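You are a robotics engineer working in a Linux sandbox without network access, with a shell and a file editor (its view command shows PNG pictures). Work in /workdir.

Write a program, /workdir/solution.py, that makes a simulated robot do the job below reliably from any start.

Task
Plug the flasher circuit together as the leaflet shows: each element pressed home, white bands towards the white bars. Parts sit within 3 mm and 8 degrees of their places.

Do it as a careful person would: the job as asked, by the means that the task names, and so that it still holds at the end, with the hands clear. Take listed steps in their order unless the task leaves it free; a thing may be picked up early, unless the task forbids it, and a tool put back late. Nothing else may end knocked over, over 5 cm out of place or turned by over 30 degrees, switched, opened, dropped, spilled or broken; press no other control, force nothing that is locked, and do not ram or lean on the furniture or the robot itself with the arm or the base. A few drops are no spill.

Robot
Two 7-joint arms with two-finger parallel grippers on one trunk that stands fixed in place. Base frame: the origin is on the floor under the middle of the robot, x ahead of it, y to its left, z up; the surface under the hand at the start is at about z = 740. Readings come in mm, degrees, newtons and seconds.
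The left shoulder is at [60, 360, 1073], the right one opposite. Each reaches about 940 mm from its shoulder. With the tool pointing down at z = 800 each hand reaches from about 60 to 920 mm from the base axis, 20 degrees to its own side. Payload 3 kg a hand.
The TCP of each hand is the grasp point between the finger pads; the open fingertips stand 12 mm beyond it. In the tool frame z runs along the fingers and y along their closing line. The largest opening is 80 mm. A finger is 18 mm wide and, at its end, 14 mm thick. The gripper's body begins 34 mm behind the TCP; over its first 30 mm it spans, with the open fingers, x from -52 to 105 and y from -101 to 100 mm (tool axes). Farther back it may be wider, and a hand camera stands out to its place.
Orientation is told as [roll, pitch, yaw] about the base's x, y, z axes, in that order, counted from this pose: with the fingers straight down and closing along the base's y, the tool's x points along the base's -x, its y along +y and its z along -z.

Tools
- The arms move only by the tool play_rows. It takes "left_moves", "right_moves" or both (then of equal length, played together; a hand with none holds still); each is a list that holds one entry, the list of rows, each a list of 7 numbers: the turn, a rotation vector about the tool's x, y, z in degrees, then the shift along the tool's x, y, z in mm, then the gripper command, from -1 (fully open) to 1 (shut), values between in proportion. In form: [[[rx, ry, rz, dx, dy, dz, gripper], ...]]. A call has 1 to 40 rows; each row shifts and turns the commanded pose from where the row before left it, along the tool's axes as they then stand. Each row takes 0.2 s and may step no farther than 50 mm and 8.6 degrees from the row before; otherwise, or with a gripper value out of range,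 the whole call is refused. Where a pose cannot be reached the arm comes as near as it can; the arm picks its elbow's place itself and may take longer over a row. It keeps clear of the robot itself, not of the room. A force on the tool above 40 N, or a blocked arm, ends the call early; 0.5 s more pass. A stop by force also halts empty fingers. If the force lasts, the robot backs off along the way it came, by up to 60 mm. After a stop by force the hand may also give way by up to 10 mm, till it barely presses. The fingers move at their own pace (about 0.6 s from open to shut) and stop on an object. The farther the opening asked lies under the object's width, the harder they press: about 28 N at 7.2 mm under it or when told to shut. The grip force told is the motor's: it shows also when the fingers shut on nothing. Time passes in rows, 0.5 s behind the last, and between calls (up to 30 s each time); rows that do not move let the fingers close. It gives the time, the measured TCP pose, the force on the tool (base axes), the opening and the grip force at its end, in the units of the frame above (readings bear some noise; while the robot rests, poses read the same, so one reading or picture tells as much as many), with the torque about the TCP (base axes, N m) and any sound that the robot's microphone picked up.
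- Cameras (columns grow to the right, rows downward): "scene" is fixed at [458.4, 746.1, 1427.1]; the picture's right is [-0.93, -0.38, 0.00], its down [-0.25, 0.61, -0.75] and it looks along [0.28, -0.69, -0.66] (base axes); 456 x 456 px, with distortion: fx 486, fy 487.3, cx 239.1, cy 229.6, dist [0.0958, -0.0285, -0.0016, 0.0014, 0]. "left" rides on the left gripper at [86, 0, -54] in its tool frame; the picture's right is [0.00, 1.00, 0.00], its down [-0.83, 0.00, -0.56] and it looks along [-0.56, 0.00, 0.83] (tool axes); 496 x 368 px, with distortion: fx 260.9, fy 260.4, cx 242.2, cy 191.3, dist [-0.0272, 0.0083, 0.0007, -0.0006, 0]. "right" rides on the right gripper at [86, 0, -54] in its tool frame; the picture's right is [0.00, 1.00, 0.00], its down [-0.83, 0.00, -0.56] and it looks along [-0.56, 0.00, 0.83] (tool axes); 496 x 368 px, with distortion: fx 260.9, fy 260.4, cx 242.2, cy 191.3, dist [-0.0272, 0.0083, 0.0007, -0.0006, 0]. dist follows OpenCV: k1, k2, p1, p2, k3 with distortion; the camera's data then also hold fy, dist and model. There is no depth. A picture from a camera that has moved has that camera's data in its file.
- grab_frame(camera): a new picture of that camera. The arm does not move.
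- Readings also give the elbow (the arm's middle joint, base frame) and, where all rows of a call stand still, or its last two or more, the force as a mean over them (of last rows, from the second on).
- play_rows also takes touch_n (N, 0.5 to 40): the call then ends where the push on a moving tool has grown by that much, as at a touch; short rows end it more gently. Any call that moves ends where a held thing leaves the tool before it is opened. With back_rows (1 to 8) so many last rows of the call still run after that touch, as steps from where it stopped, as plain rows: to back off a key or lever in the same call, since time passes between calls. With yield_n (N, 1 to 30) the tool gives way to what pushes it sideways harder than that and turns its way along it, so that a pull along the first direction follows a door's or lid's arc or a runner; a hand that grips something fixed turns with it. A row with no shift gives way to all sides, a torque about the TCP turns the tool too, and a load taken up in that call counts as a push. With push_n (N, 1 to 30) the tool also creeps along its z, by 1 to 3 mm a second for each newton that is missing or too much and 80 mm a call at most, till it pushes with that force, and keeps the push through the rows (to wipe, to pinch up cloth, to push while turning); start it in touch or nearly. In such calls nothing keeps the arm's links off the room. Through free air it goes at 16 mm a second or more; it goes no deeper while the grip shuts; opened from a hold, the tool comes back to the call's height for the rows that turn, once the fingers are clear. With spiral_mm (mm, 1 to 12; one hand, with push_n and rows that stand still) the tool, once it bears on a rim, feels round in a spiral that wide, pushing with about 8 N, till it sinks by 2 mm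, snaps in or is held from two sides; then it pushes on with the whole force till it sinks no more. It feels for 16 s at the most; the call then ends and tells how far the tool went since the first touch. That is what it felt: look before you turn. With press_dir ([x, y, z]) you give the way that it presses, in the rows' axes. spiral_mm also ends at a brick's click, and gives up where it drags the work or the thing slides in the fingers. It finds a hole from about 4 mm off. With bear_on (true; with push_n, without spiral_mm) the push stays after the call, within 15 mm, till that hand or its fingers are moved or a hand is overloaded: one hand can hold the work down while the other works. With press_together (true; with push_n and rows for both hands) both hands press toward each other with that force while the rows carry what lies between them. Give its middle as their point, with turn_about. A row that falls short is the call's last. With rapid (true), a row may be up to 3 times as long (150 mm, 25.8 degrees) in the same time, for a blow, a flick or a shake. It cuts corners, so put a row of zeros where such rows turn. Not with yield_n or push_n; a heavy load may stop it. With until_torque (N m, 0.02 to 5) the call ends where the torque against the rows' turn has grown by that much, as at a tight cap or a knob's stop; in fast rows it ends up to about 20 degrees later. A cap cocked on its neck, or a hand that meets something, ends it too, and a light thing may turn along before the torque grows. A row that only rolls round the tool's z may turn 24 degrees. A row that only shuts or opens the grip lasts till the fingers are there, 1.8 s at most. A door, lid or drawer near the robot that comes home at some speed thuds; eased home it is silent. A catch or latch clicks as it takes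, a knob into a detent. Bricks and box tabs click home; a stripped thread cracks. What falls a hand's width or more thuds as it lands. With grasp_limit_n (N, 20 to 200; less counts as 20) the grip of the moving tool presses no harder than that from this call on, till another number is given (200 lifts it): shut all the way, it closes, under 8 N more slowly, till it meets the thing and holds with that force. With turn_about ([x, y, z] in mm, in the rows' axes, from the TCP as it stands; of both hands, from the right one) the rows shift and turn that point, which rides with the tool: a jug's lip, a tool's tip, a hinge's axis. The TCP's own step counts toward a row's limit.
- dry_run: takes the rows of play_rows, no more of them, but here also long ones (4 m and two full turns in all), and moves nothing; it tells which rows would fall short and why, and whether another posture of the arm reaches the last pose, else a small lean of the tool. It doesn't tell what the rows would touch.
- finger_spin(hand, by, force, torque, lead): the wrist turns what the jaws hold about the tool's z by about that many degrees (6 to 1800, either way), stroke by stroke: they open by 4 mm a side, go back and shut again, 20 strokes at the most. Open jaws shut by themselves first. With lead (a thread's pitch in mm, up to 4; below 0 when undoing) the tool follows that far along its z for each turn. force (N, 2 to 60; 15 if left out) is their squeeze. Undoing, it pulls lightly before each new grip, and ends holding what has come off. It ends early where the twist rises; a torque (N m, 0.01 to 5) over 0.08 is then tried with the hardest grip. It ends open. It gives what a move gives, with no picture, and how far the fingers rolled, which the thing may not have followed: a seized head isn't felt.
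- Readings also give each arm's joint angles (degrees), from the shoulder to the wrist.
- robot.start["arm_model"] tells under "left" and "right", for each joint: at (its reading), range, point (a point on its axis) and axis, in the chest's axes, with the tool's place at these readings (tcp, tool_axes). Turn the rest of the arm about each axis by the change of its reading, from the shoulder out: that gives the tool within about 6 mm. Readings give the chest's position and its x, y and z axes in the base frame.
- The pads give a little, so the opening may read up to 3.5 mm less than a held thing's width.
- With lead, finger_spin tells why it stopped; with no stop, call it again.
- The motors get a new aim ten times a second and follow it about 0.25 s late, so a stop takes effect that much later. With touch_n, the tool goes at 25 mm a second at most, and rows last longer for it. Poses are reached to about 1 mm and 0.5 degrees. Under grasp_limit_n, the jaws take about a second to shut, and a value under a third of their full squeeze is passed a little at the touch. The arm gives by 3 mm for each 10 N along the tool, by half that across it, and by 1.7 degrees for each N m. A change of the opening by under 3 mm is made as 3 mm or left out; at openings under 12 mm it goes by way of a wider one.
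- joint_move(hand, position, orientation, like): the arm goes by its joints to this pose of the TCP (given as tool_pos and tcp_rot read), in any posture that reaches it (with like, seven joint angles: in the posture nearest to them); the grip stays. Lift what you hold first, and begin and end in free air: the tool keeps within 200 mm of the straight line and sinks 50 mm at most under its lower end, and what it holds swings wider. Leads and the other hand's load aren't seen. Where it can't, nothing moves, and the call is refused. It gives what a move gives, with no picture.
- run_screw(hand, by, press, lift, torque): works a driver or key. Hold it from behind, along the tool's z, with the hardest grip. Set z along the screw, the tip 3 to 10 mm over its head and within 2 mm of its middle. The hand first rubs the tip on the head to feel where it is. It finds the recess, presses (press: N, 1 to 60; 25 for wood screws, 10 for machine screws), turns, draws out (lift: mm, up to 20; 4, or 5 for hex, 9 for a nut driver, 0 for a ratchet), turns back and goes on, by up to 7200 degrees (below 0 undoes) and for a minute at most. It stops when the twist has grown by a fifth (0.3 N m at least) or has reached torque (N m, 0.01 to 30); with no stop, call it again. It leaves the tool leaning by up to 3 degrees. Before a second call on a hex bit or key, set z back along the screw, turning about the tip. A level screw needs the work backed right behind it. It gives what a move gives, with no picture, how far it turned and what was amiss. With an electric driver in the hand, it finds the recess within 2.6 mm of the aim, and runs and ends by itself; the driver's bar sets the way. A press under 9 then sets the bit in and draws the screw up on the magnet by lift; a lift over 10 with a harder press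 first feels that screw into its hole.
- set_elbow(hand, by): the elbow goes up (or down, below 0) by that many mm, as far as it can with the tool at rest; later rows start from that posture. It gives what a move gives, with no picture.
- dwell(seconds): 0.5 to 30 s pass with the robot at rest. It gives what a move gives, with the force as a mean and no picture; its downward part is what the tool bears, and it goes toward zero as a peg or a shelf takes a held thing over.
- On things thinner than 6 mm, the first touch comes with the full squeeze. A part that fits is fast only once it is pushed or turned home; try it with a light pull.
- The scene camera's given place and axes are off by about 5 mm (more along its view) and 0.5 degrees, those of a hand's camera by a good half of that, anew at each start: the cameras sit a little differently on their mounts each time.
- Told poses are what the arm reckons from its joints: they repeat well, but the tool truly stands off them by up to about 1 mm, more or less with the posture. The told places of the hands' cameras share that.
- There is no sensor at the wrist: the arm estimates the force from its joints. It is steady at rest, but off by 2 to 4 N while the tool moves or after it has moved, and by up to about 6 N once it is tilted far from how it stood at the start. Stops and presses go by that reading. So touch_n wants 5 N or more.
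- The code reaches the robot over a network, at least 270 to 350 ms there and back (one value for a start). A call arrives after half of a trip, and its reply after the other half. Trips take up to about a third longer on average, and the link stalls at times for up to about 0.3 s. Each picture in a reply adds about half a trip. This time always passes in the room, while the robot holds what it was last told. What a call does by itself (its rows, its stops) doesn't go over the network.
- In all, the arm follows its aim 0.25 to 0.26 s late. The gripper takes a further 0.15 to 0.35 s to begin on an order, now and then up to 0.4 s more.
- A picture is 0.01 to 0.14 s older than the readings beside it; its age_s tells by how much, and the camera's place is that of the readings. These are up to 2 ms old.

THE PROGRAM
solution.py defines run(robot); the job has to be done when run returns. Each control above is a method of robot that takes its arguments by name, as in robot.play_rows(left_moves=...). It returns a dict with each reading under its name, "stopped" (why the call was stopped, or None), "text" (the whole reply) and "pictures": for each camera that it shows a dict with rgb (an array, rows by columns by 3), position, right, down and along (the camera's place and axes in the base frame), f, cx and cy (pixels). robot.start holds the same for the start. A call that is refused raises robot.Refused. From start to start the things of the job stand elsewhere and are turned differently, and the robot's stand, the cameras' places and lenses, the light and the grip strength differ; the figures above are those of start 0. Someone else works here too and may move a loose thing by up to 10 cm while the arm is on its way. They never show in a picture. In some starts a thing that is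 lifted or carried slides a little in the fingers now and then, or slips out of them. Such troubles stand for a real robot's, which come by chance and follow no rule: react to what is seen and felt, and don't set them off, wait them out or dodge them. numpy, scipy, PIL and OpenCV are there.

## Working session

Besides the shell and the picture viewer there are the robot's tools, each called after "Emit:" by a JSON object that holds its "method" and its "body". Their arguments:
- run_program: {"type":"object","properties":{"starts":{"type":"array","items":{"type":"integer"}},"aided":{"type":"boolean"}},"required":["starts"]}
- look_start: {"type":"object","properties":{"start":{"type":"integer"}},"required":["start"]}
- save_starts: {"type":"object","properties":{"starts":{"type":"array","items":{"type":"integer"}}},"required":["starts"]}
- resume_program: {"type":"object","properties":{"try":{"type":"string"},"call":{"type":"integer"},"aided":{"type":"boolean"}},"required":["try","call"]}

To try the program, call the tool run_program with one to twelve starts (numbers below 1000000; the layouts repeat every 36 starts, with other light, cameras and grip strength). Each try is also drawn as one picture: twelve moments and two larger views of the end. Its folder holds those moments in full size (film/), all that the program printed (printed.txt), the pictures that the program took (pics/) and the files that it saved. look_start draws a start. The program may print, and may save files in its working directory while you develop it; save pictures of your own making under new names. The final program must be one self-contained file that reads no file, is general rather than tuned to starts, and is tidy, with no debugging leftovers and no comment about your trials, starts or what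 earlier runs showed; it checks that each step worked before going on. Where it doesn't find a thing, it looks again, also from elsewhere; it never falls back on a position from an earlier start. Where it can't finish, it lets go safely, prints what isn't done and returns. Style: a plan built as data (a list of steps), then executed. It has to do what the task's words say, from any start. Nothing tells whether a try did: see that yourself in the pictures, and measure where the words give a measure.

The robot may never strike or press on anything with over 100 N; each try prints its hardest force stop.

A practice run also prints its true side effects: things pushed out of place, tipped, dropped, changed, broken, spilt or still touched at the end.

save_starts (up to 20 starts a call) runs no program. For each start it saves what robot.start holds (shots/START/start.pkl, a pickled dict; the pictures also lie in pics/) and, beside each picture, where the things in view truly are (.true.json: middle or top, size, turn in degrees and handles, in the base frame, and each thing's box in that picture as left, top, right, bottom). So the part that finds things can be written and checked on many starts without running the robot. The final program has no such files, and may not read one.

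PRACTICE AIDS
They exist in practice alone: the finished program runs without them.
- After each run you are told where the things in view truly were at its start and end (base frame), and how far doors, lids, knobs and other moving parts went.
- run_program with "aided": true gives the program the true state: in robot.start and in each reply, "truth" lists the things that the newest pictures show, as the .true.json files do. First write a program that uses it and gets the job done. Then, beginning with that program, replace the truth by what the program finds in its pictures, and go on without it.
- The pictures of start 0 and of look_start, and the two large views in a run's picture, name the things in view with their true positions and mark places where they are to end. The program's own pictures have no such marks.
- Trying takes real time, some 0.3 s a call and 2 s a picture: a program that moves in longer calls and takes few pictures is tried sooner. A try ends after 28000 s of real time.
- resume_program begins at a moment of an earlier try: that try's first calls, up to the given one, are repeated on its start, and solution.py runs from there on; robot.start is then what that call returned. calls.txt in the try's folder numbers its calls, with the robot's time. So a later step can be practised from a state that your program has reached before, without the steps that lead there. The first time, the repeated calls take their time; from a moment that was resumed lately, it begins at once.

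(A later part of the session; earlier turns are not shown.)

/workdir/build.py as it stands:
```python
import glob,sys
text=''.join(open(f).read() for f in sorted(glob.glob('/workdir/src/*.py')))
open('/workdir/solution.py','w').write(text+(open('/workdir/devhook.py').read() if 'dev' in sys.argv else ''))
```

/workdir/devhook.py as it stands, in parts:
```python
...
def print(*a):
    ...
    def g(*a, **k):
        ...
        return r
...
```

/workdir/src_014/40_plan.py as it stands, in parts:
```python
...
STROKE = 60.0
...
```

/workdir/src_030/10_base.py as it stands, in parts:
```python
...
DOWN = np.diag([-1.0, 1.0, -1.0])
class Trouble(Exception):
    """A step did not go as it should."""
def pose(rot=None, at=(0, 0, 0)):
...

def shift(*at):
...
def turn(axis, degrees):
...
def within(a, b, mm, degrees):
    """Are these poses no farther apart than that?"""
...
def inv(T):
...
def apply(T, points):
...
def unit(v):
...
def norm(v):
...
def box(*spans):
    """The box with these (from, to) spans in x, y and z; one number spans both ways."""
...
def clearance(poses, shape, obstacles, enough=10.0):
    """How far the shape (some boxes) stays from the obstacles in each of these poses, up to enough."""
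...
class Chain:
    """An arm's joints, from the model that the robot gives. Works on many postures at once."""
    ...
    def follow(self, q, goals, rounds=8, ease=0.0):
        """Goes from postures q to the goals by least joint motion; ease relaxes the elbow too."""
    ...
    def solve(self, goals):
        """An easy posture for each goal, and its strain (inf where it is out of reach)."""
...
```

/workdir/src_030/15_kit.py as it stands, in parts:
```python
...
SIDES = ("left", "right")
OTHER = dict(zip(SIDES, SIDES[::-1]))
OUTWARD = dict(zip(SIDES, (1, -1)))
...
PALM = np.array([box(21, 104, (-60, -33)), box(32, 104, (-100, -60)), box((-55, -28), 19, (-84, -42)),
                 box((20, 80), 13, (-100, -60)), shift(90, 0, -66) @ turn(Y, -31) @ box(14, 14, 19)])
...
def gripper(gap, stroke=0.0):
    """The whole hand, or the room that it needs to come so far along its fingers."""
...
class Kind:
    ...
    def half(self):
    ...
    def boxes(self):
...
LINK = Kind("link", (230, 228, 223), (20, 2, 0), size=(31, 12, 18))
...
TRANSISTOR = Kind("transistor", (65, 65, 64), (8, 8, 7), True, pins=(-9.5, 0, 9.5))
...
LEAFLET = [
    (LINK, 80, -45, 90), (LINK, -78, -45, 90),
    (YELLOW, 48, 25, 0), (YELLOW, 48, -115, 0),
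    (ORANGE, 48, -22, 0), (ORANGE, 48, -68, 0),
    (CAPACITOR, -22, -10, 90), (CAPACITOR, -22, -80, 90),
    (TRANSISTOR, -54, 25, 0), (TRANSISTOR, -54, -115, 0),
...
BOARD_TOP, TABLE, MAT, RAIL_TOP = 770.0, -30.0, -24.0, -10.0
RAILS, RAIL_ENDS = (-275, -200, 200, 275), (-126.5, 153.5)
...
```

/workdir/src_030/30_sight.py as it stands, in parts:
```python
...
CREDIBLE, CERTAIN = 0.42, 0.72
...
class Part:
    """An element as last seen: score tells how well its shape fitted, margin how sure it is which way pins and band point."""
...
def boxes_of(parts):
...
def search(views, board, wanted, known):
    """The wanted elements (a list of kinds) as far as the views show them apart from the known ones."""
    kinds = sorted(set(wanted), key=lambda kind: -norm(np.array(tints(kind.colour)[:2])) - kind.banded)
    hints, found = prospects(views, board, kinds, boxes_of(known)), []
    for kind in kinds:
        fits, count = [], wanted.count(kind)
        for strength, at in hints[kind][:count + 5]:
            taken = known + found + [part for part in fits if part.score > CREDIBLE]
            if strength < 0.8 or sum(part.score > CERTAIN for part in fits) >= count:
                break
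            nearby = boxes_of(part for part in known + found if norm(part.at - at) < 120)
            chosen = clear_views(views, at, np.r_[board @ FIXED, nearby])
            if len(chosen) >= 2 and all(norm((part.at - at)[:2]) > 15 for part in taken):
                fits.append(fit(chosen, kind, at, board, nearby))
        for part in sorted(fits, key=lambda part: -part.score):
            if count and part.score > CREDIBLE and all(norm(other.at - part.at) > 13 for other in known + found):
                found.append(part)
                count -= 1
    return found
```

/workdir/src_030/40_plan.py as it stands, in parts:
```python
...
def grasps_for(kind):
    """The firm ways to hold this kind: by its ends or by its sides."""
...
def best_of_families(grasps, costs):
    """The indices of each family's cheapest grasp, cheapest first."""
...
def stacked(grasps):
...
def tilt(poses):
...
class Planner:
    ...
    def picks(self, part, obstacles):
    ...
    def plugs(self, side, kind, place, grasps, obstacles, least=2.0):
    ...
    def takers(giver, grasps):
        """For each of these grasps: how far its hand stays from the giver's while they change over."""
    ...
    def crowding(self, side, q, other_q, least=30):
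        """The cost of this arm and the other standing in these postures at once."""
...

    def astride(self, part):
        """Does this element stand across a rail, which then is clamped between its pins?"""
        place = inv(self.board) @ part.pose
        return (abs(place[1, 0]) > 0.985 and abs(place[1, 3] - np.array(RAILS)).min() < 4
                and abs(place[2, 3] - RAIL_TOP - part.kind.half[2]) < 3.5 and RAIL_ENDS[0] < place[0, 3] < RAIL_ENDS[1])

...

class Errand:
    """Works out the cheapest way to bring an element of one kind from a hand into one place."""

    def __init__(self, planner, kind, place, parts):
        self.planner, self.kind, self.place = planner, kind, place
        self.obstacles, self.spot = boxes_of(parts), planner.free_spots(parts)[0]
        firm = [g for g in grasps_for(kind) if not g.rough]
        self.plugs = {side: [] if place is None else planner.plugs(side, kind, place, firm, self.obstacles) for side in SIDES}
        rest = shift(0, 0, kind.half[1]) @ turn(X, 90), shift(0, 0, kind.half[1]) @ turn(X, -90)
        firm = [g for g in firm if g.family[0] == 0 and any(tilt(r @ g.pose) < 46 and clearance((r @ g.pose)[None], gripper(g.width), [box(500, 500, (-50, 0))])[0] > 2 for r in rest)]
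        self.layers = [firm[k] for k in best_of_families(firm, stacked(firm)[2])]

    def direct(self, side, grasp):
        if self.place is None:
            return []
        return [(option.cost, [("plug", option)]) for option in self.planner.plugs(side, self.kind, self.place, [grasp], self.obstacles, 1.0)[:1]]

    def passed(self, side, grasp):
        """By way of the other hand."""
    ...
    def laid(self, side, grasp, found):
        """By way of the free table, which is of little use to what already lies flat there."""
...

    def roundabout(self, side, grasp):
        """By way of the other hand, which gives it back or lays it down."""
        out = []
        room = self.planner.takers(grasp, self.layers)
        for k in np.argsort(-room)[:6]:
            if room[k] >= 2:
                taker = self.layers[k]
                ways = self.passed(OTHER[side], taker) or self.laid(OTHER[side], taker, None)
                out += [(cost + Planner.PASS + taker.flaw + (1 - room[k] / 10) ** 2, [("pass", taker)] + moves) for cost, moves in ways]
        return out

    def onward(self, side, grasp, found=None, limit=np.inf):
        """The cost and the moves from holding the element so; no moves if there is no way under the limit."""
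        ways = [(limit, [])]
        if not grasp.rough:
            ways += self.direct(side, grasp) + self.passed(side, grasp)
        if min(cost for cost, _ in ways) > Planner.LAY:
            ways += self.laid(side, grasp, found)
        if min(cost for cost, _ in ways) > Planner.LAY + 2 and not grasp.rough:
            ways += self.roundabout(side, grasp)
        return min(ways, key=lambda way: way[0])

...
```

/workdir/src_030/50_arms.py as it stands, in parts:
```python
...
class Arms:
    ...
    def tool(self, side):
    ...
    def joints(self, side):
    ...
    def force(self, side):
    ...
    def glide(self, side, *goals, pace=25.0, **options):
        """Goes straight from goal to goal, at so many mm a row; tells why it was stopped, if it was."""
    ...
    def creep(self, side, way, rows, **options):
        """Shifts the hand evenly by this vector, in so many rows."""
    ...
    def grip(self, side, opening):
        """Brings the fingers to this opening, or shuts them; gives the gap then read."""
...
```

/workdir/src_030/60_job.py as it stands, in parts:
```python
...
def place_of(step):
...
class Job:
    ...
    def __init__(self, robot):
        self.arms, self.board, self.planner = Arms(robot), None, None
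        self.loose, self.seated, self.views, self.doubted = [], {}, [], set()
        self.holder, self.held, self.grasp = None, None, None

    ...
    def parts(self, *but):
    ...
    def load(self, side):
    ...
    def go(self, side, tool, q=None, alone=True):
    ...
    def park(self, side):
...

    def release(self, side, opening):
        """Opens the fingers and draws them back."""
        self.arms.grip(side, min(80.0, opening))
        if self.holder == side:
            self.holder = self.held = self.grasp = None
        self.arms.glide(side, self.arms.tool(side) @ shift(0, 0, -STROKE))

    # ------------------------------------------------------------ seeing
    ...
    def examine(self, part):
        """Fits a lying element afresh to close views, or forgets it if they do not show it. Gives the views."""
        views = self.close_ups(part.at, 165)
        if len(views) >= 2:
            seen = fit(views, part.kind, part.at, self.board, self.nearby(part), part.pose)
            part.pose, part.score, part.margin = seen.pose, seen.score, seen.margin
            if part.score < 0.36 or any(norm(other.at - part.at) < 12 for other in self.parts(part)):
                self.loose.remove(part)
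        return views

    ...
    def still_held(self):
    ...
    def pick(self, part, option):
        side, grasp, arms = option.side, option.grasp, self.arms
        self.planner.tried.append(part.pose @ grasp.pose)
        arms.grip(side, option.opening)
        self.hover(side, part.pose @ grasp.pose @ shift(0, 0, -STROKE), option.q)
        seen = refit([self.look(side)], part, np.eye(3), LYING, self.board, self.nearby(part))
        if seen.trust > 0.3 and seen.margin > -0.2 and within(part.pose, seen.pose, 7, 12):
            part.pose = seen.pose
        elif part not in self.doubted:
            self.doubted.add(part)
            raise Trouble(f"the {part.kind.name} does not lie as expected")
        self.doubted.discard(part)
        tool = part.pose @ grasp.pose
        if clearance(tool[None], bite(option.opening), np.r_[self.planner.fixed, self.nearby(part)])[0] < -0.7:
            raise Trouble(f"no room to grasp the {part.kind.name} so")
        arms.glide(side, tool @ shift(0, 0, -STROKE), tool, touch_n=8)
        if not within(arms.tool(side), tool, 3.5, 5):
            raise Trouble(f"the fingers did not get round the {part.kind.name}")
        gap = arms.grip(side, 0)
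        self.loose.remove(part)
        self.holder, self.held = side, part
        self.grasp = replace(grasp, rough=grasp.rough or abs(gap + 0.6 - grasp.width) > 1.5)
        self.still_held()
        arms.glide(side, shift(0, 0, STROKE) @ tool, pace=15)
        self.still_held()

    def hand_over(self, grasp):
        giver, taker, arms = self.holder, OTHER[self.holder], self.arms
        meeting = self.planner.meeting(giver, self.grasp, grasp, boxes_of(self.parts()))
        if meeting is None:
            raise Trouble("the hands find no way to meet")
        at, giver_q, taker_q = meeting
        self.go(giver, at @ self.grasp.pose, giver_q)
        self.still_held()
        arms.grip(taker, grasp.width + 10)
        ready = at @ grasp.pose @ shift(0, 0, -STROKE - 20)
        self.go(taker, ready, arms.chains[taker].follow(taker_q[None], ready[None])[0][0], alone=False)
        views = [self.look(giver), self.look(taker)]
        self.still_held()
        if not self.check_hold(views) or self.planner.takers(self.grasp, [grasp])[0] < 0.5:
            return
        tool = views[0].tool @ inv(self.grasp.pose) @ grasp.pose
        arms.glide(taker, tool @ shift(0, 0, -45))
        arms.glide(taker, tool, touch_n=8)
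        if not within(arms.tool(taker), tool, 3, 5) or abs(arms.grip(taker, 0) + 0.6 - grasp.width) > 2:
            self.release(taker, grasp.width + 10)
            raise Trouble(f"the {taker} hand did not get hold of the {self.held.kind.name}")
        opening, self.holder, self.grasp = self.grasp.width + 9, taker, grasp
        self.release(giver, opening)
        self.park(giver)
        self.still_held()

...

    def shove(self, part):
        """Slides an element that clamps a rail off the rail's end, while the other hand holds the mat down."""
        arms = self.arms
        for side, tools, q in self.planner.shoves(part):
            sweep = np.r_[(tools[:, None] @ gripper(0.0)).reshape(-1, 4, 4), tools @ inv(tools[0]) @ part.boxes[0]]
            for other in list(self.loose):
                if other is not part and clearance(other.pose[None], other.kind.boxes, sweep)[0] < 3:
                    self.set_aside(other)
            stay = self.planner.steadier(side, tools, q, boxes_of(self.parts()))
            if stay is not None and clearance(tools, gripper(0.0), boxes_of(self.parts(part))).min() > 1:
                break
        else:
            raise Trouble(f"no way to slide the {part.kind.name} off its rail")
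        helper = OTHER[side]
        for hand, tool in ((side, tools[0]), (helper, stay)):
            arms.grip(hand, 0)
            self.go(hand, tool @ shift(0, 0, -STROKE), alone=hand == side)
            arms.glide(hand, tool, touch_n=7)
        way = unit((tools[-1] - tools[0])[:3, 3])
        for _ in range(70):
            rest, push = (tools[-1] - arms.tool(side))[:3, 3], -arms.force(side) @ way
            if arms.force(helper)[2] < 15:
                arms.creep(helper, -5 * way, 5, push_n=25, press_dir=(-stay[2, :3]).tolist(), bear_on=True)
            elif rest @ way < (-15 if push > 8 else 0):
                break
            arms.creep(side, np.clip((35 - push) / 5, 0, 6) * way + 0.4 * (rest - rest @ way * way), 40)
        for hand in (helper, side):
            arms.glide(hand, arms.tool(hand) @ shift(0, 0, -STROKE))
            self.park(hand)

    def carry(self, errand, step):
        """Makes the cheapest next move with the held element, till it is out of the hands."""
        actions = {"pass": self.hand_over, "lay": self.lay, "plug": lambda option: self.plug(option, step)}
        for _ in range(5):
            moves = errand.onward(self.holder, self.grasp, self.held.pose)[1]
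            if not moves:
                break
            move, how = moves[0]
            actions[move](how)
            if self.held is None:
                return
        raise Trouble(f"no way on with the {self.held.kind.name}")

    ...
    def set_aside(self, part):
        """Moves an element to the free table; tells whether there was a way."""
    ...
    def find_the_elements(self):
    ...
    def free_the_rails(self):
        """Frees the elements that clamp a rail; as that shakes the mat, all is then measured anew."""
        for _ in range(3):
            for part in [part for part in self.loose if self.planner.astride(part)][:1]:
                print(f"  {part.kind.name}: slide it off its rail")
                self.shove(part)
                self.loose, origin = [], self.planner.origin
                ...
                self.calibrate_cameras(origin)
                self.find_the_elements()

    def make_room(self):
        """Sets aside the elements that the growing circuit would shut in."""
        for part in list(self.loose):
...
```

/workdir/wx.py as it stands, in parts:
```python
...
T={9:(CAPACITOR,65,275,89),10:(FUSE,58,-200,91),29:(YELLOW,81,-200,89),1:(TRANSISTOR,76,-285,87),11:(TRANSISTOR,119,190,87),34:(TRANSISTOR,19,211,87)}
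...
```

View /workdir/v/a.png

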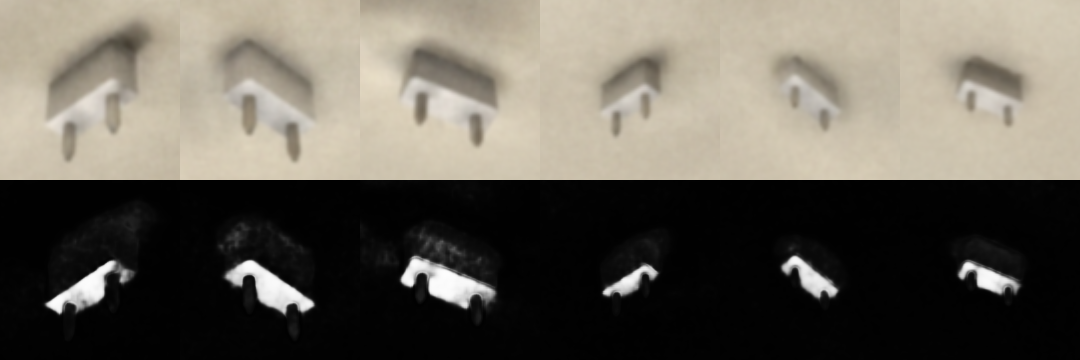

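```bash
cd /workdir; export OMP_NUM_THREADS=1; python - <<'E'
def sub(f,a,b):
    s=open(f).read();assert s.count(a)>=1,(f,a);open(f,'w').write(s.replace(a,b))
sub('src/30_sight.py','part.score > CREDIBLE','part.trust > CREDIBLE')
sub('src/30_sight.py','sorted(fits, key=lambda part: -part.score)','sorted(fits, key=lambda part: -part.trust)')
sub('src/60_job.py','if part.score < 0.36 or','if part.trust < 0.38 or')
E
python build.py; cat t_plan.py | head -30; cat > t.py <<'E'
from t_plan import *
pl,P=load(1)
for step in (0,12,13,2,3):
    kind=LEAFLET[step][0];er=Errand(pl,kind,place_of(step),P)
    for side in SIDES: print(step,side,[(o.grasp.family,round(o.cost,1)) for o in er.plugs[side][:8]])
er=Errand(pl,LINK,place_of(0),P)
for o in er.plugs['right'][:4]:
    room=pl.takers(o.grasp,grasps_for(LINK));print(o.grasp.family,sorted({g.family:round(r,1) for g,r in zip(grasps_for(LINK),room) if r>1}.items()))
E
python t.py
```

```text
from dev import *
def load(s):
    B=pickle.load(open(sorted(glob.glob(f'/workdir/runs/*_start{s}/cal.pkl'))[-1],'rb'))[0];st=pickle.load(open(f'/workdir/shots/{s}/start.pkl','rb'))
    P=[Part(next(k for k in KINDS if k.name==n),T) for n,T in pickle.load(open(f'/workdir/parts{s}.pkl','rb'))]
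    return Planner({h:Chain(st,h) for h in SIDES},B),P
def desc(moves):
    o=[]
    for n,m in moves:
        o.append(f'{m.side[0].upper()}'+(f'~{abs(m.grasp.pose[:3,1]).round(1)} f{m.grasp.flaw:.1f} t{tilt(m.pose@m.grasp.pose):.0f}' if m.grasp.rough else f'{m.grasp.family}') if n=='pick' else n+(f'{tilt(m.pose@m.grasp.pose):.0f}' if n=='plug' else ''))
    return ' '.join(o).replace(', ',',')
if __name__=='__main__':
  for s in map(int,sys.argv[1:]):
    pl,P=load(s);loose=list(P);out=[];t0=time.time();n={}
    for kind,x,y,yaw in LEAFLET:
        place=shift(x,y,0)@turn(Z,yaw);c=[]
        for p in loose:
            if p.kind is kind: c.append((*Errand(pl,kind,place,[o for o in P if o is not p]).route(p),p))
        if not c: continue
        cost,moves,p=min(c,key=lambda x:x[0]);key='-'.join(m for m,_ in moves[1:]) or 'NONE';n[key]=n.get(key,0)+1
        if not moves or moves[0][1].grasp.rough or cost>9.5: out.append(f'{kind.name[:6]}{apply(inv(pl.board),p.at)[:2].round()} {cost:.1f} {desc(moves)}')
        loose.remove(p);p.pose=pl.seats(kind,place)[0]
    print(s,f'{time.time()-t0:.0f}s',n,' | '.join(out),flush=True)
0 left [((0, 45, 1, 0), np.float64(5.0)), ((0, 315, -1, 0), np.float64(5.0))]
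0 right [((1, 30, 1, 0), np.float64(1.7)), ((1, 330, -1, 0), np.float64(1.7)), ((1, 30, -1, 0), np.float64(1.7)), ((1, 330, 1, 0), np.float64(1.7)), ((1, 30, -1, 4.5), np.float64(1.7)), ((1, 330, 1, 4.5), np.float64(1.7)), ((1, 330, -1, 4.5), np.float64(1.7)), ((1, 30, 1, 4.5), np.float64(1.7))]
12 left [((0, 345, 1, 0), np.float64(2.0)), ((0, 15, -1, 0), np.float64(2.0)), ((0, 15, 1, 0), np.float64(2.0)), ((0, 345, -1, 0), np.float64(2.0)), ((1, 330, 1, 0), np.float64(2.3)), ((1, 30, -1, 0), np.float64(2.3)), ((1, 30, 1, 0), np.float64(2.3)), ((1, 330, -1, 0), np.float64(2.3))]
12 right [((0, 330, 1, 0), np.float64(3.1)), ((0, 30, -1, 0), np.float64(3.1)), ((0, 30, 1, 0), np.float64(3.1)), ((0, 330, -1, 0), np.float64(3.1)), ((0, 45, 1, 0), np.float64(4.1)), ((0, 315, -1, 0), np.float64(4.1))]
13 left [((1, 0, -1, 0), np.float64(0.2)), ((1, 0, 1, 0), np.float64(0.2)), ((1, 0, -1, 0), np.float64(0.2)), ((1, 0, 1, 0), np.float64(0.2)), ((1, 345, -1, 4.5), np.float64(0.3)), ((1, 15, 1, 4.5), np.float64(0.3)), ((1, 345, 1, 4.5), np.float64(0.3)), ((1, 15, -1, 4.5), np.float64(0.3))]
13 right [((1, 330, 1, 0), np.float64(1.2)), ((1, 30, -1, 0), np.float64(1.2)), ((1, 330, -1, 0), np.float64(1.2)), ((1, 30, 1, 0), np.float64(1.2)), ((1, 330, 1, 4.5), np.float64(1.3)), ((1, 30, -1, 4.5), np.float64(1.3)), ((1, 30, 1, 4.5), np.float64(1.3)), ((1, 330, -1, 4.5), np.float64(1.3))]
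2 left [((1, 345, 1, 4.5), np.float64(0.4)), ((1, 15, -1, 4.5), np.float64(0.4)), ((1, 15, 1, 4.5), np.float64(0.4)), ((1, 345, -1, 4.5), np.float64(0.4)), ((1, 345, 1, 0), np.float64(0.4)), ((1, 15, -1, 0), np.float64(0.4)), ((1, 15, 1, 0), np.float64(0.4)), ((1, 345, -1, 0), np.float64(0.4))]
2 right [((1, 15, -1, 4.5), np.float64(0.4)), ((1, 345, 1, 4.5), np.float64(0.4)), ((1, 15, 1, 4.5), np.float64(0.4)), ((1, 345, -1, 4.5), np.float64(0.4)), ((1, 15, -1, 0), np.float64(0.4)), ((1, 345, 1, 0), np.float64(0.4)), ((1, 15, 1, 0), np.float64(0.4)), ((1, 345, -1, 0), np.float64(0.4))]
3 left [((1, 315, -1, 0), np.float64(3.4)), ((1, 45, 1, 0), np.float64(3.4))]
3 right [((1, 0, -1, 0), np.float64(0.1)), ((1, 0, 1, 0), np.float64(0.1)), ((1, 0, 1, 0), np.float64(0.1)), ((1, 0, -1, 0), np.float64(0.1)), ((1, 345, -1, 4.5), np.float64(0.3)), ((1, 15, 1, 4.5), np.float64(0.3)), ((1, 345, 1, 4.5), np.float64(0.3)), ((1, 15, -1, 4.5), np.float64(0.3))]
(1, 30, 1, 0) [((0, 135, -1, 0), np.float64(1.2)), ((0, 135, 1, 0), np.float64(1.2)), ((0, 150, -1, 0), np.float64(2.8)), ((0, 150, 1, 0), np.float64(2.8)), ((0, 165, -1, 0), np.float64(4.0)), ((0, 165, 1, 0), np.float64(4.0)), ((0, 180, -1, 0), np.float64(5.2)), ((0, 180, 1, 0), np.float64(5.2)), ((0, 195, -1, 0), np.float64(4.0)), ((0, 195, 1, 0), np.float64(4.0)), ((0, 210, -1, 0), np.float64(2.8)), ((0, 210, 1, 0), np.float64(2.8)), ((0, 225, -1, 0), np.float64(1.2)), ((0, 225, 1, 0), np.float64(1.2)), ((1, 195, -1, 0), np.float64(2.2)), ((1, 195, 1, 0), np.float64(2.2)), ((1, 210, -1, 0), np.float64(6.0)), ((1, 210, 1, 0), np.float64(6.0)), ((1, 225, -1, 0), np.float64(5.2)), ((1, 225, 1, 0), np.float64(5.2)), ((1, 240, -1, 0), np.float64(4.5)), ((1, 240, 1, 0), np.float64(4.5)), ((1, 255, -1, 0), np.float64(2.6)), ((1, 255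, 1, 0), np.float64(2.6)), ((1, 270, -1, 0), np.float64(1.2)), ((1, 270, 1, 0), np.float64(1.2))]
(1, 330, -1, 0) [((0, 135, -1, 0), np.float64(1.2)), ((0, 135, 1, 0), np.float64(1.2)), ((0, 150, -1, 0), np.float64(2.8)), ((0, 150, 1, 0), np.float64(2.8)), ((0, 165, -1, 0), np.float64(4.0)), ((0, 165, 1, 0), np.float64(4.0)), ((0, 180, -1, 0), np.float64(5.2)), ((0, 180, 1, 0), np.float64(5.2)), ((0, 195, -1, 0), np.float64(4.0)), ((0, 195, 1, 0), np.float64(4.0)), ((0, 210, -1, 0), np.float64(2.8)), ((0, 210, 1, 0), np.float64(2.8)), ((0, 225, -1, 0), np.float64(1.2)), ((0, 225, 1, 0), np.float64(1.2)), ((1, 90, -1, 0), np.float64(1.2)), ((1, 90, 1, 0), np.float64(1.2)), ((1, 105, -1, 0), np.float64(2.6)), ((1, 105, 1, 0), np.float64(2.6)), ((1, 120, -1, 0), np.float64(4.5)), ((1, 120, 1, 0), np.float64(4.5)), ((1, 135, -1, 0), np.float64(5.2)), ((1, 135, 1, 0), np.float64(5.2)), ((1, 150, -1, 0), np.float64(6.0)), ((1, 150, 1, 0), np.float64(6.0)), ((1, 165, -1, 0), np.float64(2.2)), ((1, 165, 1, 0), np.float64(2.2))]
(1, 30, -1, 0) [((0, 135, -1, 0), np.float64(1.2)), ((0, 135, 1, 0), np.float64(1.2)), ((0, 150, -1, 0), np.float64(2.8)), ((0, 150, 1, 0), np.float64(2.8)), ((0, 165, -1, 0), np.float64(4.0)), ((0, 165, 1, 0), np.float64(4.0)), ((0, 180, -1, 0), np.float64(5.2)), ((0, 180, 1, 0), np.float64(5.2)), ((0, 195, -1, 0), np.float64(4.0)), ((0, 195, 1, 0), np.float64(4.0)), ((0, 210, -1, 0), np.float64(2.8)), ((0, 210, 1, 0), np.float64(2.8)), ((0, 225, -1, 0), np.float64(1.2)), ((0, 225, 1, 0), np.float64(1.2)), ((1, 195, -1, 0), np.float64(2.2)), ((1, 195, 1, 0), np.float64(2.2)), ((1, 210, -1, 0), np.float64(6.0)), ((1, 210, 1, 0), np.float64(6.0)), ((1, 225, -1, 0), np.float64(5.2)), ((1, 225, 1, 0), np.float64(5.2)), ((1, 240, -1, 0), np.float64(4.5)), ((1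, 240, 1, 0), np.float64(4.5)), ((1, 255, -1, 0), np.float64(2.6)), ((1, 255, 1, 0), np.float64(2.6)), ((1, 270, -1, 0), np.float64(1.2)), ((1, 270, 1, 0), np.float64(1.2))]
(1, 330, 1, 0) [((0, 135, -1, 0), np.float64(1.2)), ((0, 135, 1, 0), np.float64(1.2)), ((0, 150, -1, 0), np.float64(2.8)), ((0, 150, 1, 0), np.float64(2.8)), ((0, 165, -1, 0), np.float64(4.0)), ((0, 165, 1, 0), np.float64(4.0)), ((0, 180, -1, 0), np.float64(5.2)), ((0, 180, 1, 0), np.float64(5.2)), ((0, 195, -1, 0), np.float64(4.0)), ((0, 195, 1, 0), np.float64(4.0)), ((0, 210, -1, 0), np.float64(2.8)), ((0, 210, 1, 0), np.float64(2.8)), ((0, 225, -1, 0), np.float64(1.2)), ((0, 225, 1, 0), np.float64(1.2)), ((1, 90, -1, 0), np.float64(1.2)), ((1, 90, 1, 0), np.float64(1.2)), ((1, 105, -1, 0), np.float64(2.6)), ((1, 105, 1, 0), np.float64(2.6)), ((1, 120, -1, 0), np.float64(4.5)), ((1, 120, 1, 0), np.float64(4.5)), ((1, 135, -1, 0), np.float64(5.2)), ((1, 135, 1, 0), np.float64(5.2)), ((1, 150, -1, 0), np.float64(6.0)), ((1, 150, 1, 0), np.float64(6.0)), ((1, 165, -1, 0), np.float64(2.2)), ((1, 165, 1, 0), np.float64(2.2))]
```

```bash
cd /workdir; export OMP_NUM_THREADS=1; python - <<'E'
def sub(f,a,b):
    s=open(f).read();assert s.count(a)==1,(f,a,s.count(a));open(f,'w').write(s.replace(a,b))
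def between(f,a,b,new):
    s=open(f).read();i=s.index(a);j=s.index(b,i);open(f,'w').write(s[:i]+new+s[j:])
between('src/40_plan.py','    def astride(self, part):','class Errand:','''    def straddle(self, part):
        """How far off a rail's middle an element stands across it, where its pins may clamp it; infinite if it doesn't."""
        place = inv(self.board) @ part.pose
        across = abs(place[1, 0]) > 0.985 and abs(place[2, 3] - RAIL_TOP - part.kind.half[2]) < 3.5
        return abs(place[1, 3] - np.array(RAILS)).min() if across and RAIL_ENDS[0] < place[0, 3] < RAIL_ENDS[1] else np.inf

    def shoves(self, part):
        """Ways for shut fingers to push an element off its rail's near end, best first: the hand, its poses, its postures."""
        (x, y, _), ways = apply(inv(self.board), part.at), []
        for side, yaw, lean in product(SIDES, (0, 180), (0, 4, 8)):
            hand = turn(Y, -lean) @ shift(9, 0, 12) @ turn(Z, yaw) @ pose(DOWN)
            tools = np.array([self.board @ shift(at + part.kind.half[1], y, RAIL_TOP + 3) @ hand
                              for at in np.linspace(x + 5, RAIL_ENDS[0] - 28, 20)])
            q, strain = self.chains[side].solve(tools)
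            if np.isfinite(strain).all() and clearance(tools, gripper(0.0), self.fixed).min() > 2:
                ways.append((strain.max() + (OUTWARD[side] * y < 0) + lean / 10, side, tools, q))
        return [way[1:] for way in sorted(ways, key=lambda way: way[0])]

    def steadier(self, side, tools, postures, obstacles):
        """Where the other hand can press the mat down, near these poses of this hand but clear of them, or None."""
        chain = self.chains[OTHER[side]]
        spots = [shift(x, y, MAT + 3) for x in (-138, -122, -80, -40, 0, 40, 80, 122, 150) for y in np.arange(-315, 316, 15)]
        hands = [turn(X, OUTWARD[side] * lean) @ turn(Y, -back) @ shift(0, 0, 12) @ turn(Z, yaw) @ pose(DOWN)
                 for lean, back, yaw in product((15, 30), (0, 20), range(0, 360, 45))]
        stays = (self.board @ np.array(spots)[:, None] @ np.array(hands)).reshape(-1, 4, 4)
        stays = stays[norm(stays[:, None, :3, 3] - tools[:, :3, 3]).min(1) < 260]
        hand, busy = gripper(0.0, STROKE), (tools[:, None] @ gripper(40.0, STROKE)).reshape(-1, 4, 4)
        for shape, solids, least in ((hand, self.fixed[2:], 4), (hand, obstacles, 6), (PALM, self.fixed[:2], 6), (hand, busy, 30)):
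            stays = stays[clearance(stays, shape, solids, least + 1.0) > least]
        if not len(stays):
            return None
        ready, costs = chain.solve(stays @ shift(0, 0, -STROKE))
        costs += norm(stays[:, None, :3, 3] - tools[:, :3, 3]).min(1) ** 2 / 80 ** 2
        costs += np.max([self.crowding(OTHER[side], ready, q[None], 65) for q in postures], 0)
        costs[~chain.follow(ready, stays)[1]] = np.inf
        return stays[costs.argmin()] if np.isfinite(costs.min()) else None


''')
between('src/40_plan.py','        firm = [g for g in grasps_for(kind) if not g.rough]\n','    def direct(','''        firm = grasps_for(kind)
        self.plugs = {side: [] if place is None else planner.plugs(side, kind, place, firm, self.obstacles) for side in SIDES}
        rests, table = [shift(0, 0, kind.half[1]) @ turn(X, roll) for roll in (90, -90)], [box(500, 500, (-50, 0))]
        laying = [g for g in firm if g.family[0] == 0 and
                  any(tilt(r @ g.pose) < 46 and clearance((r @ g.pose)[None], gripper(g.width), table)[0] > 2 for r in rests)]
        self.layers, others = ([grasps[k] for k in best_of_families(grasps, stacked(grasps)[2])] for grasps in (laying, firm))
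        self.go_betweens, self.sequels = list(dict.fromkeys(self.layers + others)), {}

''')
between('src/40_plan.py','    def roundabout(','    def onward(','''    def roundabout(self, side, grasp):
        """By way of the other hand, which gives it back or lays it down."""
        out, other = [], OTHER[side]
        for taker, room in zip(self.go_betweens, self.planner.takers(grasp, self.go_betweens)):
            if room >= 2:
                if (other, taker) not in self.sequels:
                    self.sequels[other, taker] = self.passed(other, taker) or (self.laid(other, taker, None) if taker in self.layers else [])
                out += [(cost + Planner.PASS + taker.flaw + (1 - room / 10) ** 2, [("pass", taker)] + moves)
                        for cost, moves in self.sequels[other, taker]]
        return out

''')
J='src/60_job.py'
sub(J,'self.loose, self.seated, self.views, self.doubted = [], {}, [], set()','self.loose, self.seated, self.views, self.doubted, self.stuck = [], {}, [], set(), set()')
between(J,'        gap = arms.grip(side, 0)\n        self.loose.remove(part)','    def hand_over(','''        stuck = part in self.stuck
        if stuck:
            self.hold_mat(OTHER[side], self.planner.steadier(side, tool[None], [arms.joints(side)], boxes_of(self.parts())))
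        gap, weight = arms.grip(side, 0), arms.force(side)[2]
        arms.glide(side, shift(0, 0, 30 if stuck else 20) @ tool, pace=0.8 if stuck else 7)
        if weight - arms.force(side)[2] > 6:
            arms.glide(side, shift(0, 0, 2) @ tool, pace=7)
            self.stuck.add(part)
            raise Trouble(f"the {part.kind.name} would lift the mat")
        self.loose.remove(part)
        self.holder, self.held = side, part
        self.grasp = replace(grasp, rough=grasp.rough or abs(gap + 0.6 - grasp.width) > 1.5)
        self.still_held()
        arms.glide(side, shift(0, 0, STROKE) @ tool, pace=15)
        if stuck:
            self.stuck.remove(part)
            self.back_off(OTHER[side])
        self.still_held()

''')
sub(J,'''    def release(self, side, opening):
        """Opens the fingers and draws them back."""
        self.arms.grip(side, min(80.0, opening))
        if self.holder == side:
            self.holder = self.held = self.grasp = None
        self.arms.glide(side, self.arms.tool(side) @ shift(0, 0, -STROKE))
''','''    def back_off(self, side):
        self.arms.glide(side, self.arms.tool(side) @ shift(0, 0, -STROKE))

    def release(self, side, opening):
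        """Opens the fingers and draws them back."""
        self.arms.grip(side, min(80.0, opening))
        if self.holder == side:
            self.holder = self.held = self.grasp = None
        self.back_off(side)

    def hold_mat(self, side, stay, drag=np.zeros(3)):
        """Presses the mat down with shut fingers at this pose, and stays so, braced by the drag."""
        if stay is None:
            raise Trouble("no place to hold the mat down")
        if not within(self.arms.tool(side), stay, 30, 10):
            self.arms.grip(side, 0)
            self.go(side, stay @ shift(0, 0, -STROKE), alone=False)
            self.arms.glide(side, stay, touch_n=7)
        self.arms.creep(side, drag, 5, push_n=25, press_dir=(-stay[2, :3]).tolist(), bear_on=True)
''')
between(J,'    def shove(self, part):','    def carry(','''    def shove(self, part):
        """Slides an element that clamps a rail off the rail's end, while the other hand holds the mat down."""
        arms = self.arms
        for side, tools, postures in self.planner.shoves(part):
            sweep = np.r_[(tools[:, None] @ gripper(0.0)).reshape(-1, 4, 4), shift(-25, 0, 0) @ tools @ inv(tools[0]) @ part.boxes[0]]
            for other in list(self.loose):
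                if other is not part and other in self.loose and clearance(other.pose[None], other.kind.boxes, sweep)[0] < 2:
                    self.set_aside(other)
            stay = self.planner.steadier(side, tools[::4], postures[::4], boxes_of(self.parts()))
            if stay is not None and clearance(tools, gripper(0.0), boxes_of(self.parts(part))).min() > 1:
                break
        else:
            raise Trouble(f"no way to slide the {part.kind.name} off its rail")
        helper, way = OTHER[side], unit((tools[-1] - tools[0])[:3, 3])
        arms.grip(side, 0)
        self.go(side, tools[0] @ shift(0, 0, -STROKE))
        arms.glide(side, tools[0], touch_n=7)
        for _ in range(120):
            rest, push = (tools[-1] - arms.tool(side))[:3, 3], -arms.force(side) @ way
            if arms.force(helper)[2] < 15:
                self.hold_mat(helper, stay, -5 * way)
            elif rest @ way < (-15 if push > 8 else 0):
                break
            arms.creep(side, np.clip((35 - push) / 5, 0, 6) * way + 0.4 * (rest - rest @ way * way), 40)
        for hand in (helper, side):
            self.back_off(hand)
            self.park(hand)

''')
sub(J,'''self.planner.astride(part)][:1]:''','''self.planner.straddle(part) < 4][:1]:''')
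sub(J,'''                self.find_the_elements()

    def make_room''','''                self.find_the_elements()
        self.stuck = {part for part in self.loose if self.planner.straddle(part) < 14 and part.pose[2, 2] > 0.9}

    def make_room''')
E
python build.py; cat > t_shove.py <<'E'
from dev import *
import json
from wx import T
T[31]=(TRANSISTOR,135,-264,87)
for s in (9,10,29,1,11,34,31):
    st=pickle.load(open(f'shots/{s}/start.pkl','rb'));B=shift(*pickle.load(open('boards.pkl','rb'))[s],770);pl=Planner({h:Chain(st,h) for h in SIDES},B)
    kind,x,y,yaw=T[s];part=Part(kind,B@shift(x,y,-1)@turn(Z,yaw));obs=[]
    for t in json.load(open(f'shots/{s}/pics/000_scene.true.json'))['things']:
        c=np.array(t['centre'])
        if norm(c-part.at)>10: obs.append(shift(*c[:2],0)@turn(Z,t['yaw'])@box(19,19,t['foot_top_z']))
    obs=np.array(obs);print(s,pl.straddle(part))
    ways=pl.shoves(part)[:2] if kind is not TRANSISTOR else [(o.side,(o.pose@o.grasp.pose)[None],o.q[None]) for o in sorted(pl.picks(part,obs),key=lambda o:o.cost)[:4]]
    for side,tools,q in ways:
        t0=time.time();r=pl.steadier(side,tools[::4],q[::4],np.r_[obs,part.boxes])
        print('  ',side,apply(inv(B),tools[[0,-1],:3,3]).ravel().round(),tools[0,:3,0].round(1),None if r is None else (apply(inv(B),r[:3,3]).round(),r[:3,0].round(1),round(tilt(r))),round(time.time()-t0,1))
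E
python t_shove.py | sed 's/array//g'
```

```text
9 0.0
   left [  88.  275.    5. -136.  275.    5.] [-1.  0.  0.] (([-122.,   42.,   -9.]), ([-0. , -1. , -0.3]), 15) 0.2
   left [  88.  275.    5. -136.  275.    5.] [ 1. -0.  0.] (([-122.,   42.,   -9.]), ([-0. , -1. , -0.3]), 15) 0.2
10 0.0
   right [  81. -200.    5. -136. -200.    5.] [ 1. -0.  0.] (([-122.,   18.,   -9.]), ([ 0. ,  1. , -0.3]), 15) 0.3
   right [  81. -200.    5. -136. -200.    5.] [-1.  0.  0.] (([-122.,   18.,   -9.]), ([ 0. ,  1. , -0.3]), 15) 0.2
29 0.0
   right [ 104. -200.    5. -136. -200.    5.] [-1.  0.  0.] (([-122.,  -12.,   -9.]), ([ 0. ,  1. , -0.3]), 15) 0.2
   right [ 104. -200.    5. -136. -200.    5.] [ 1. -0.  0.] (([-122.,  -12.,   -9.]), ([ 0. ,  1. , -0.3]), 15) 0.2
1 10.0
   right [  76. -285.    8.   76. -285.    8.] [-0.1 -1.   0. ] (([ -80., -162.,   -9.]), ([ 0. ,  1. , -0.3]), 15) 0.1
   right [  76. -286.    8.   76. -286.    8.] [0.1 1.  0.3] (([ -80., -162.,   -9.]), ([ 0. ,  1. , -0.3]), 15) 0.1
   right [  76. -287.    8.   76. -287.    8.] [0.1 1.  0.3] (([ -80., -162.,   -9.]), ([ 0. ,  1. , -0.3]), 15) 0.1
   right [  76. -285.    8.   76. -285.    8.] [0.1 1.  0. ] (([ -80., -162.,   -9.]), ([ 0. ,  1. , -0.3]), 15) 0.1
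11 10.0
   left [119. 190.   8. 119. 190.   8.] [-1.   0.1  0. ] None 0.2
   left [117. 190.   8. 117. 190.   8.] [-1.   0.1 -0.3] None 0.2
   left [117. 190.   8. 117. 190.   8.] [ 1.  -0.1  0.3] None 0.2
   left [119. 190.  10. 119. 190.  10.] [ 1.  -0.1  0. ] None 0.2
34 11.0
   left [ 19. 211.   8.  19. 211.   8.] [-1.   0.1  0. ] (([-126.,  117.,  -10.]), ([-0.7, -0.6, -0.4]), 25) 0.2
   left [ 19. 211.   8.  19. 211.   8.] [ 1.  -0.1  0. ] (([-126.,  117.,  -10.]), ([-0.7, -0.6, -0.4]), 25) 0.2
   left [ 21. 211.   8.  21. 211.   8.] [ 1.  -0.1 -0.3] (([-126.,  147.,  -10.]), ([-0. , -1. , -0.3]), 25) 0.2
   left [ 21. 211.   8.  21. 211.   8.] [-1.   0.1  0.3] (([-126.,  147.,  -10.]), ([-0. , -1. , -0.3]), 25) 0.2
31 11.0
   right [ 135. -265.    8.  135. -265.    8.] [0.1 1.  0.3] (([ -40., -162.,   -9.]), ([ 0. ,  1. , -0.3]), 15) 0.1
   right [ 135. -267.    9.  135. -267.    9.] [0.1 1.  0.3] (([ -40., -162.,   -9.]), ([ 0. ,  1. , -0.3]), 15) 0.1
   right [ 133. -264.    8.  133. -264.    8.] [ 1.  -0.1  0.3] (([ -80., -162.,   -9.]), ([ 0. ,  1. , -0.3]), 15) 0.1
   right [ 133. -264.    8.  133. -264.    8.] [-1.   0.1 -0.3] (([ -80., -162.,   -9.]), ([ 0. ,  1. , -0.3]), 15) 0.1
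```

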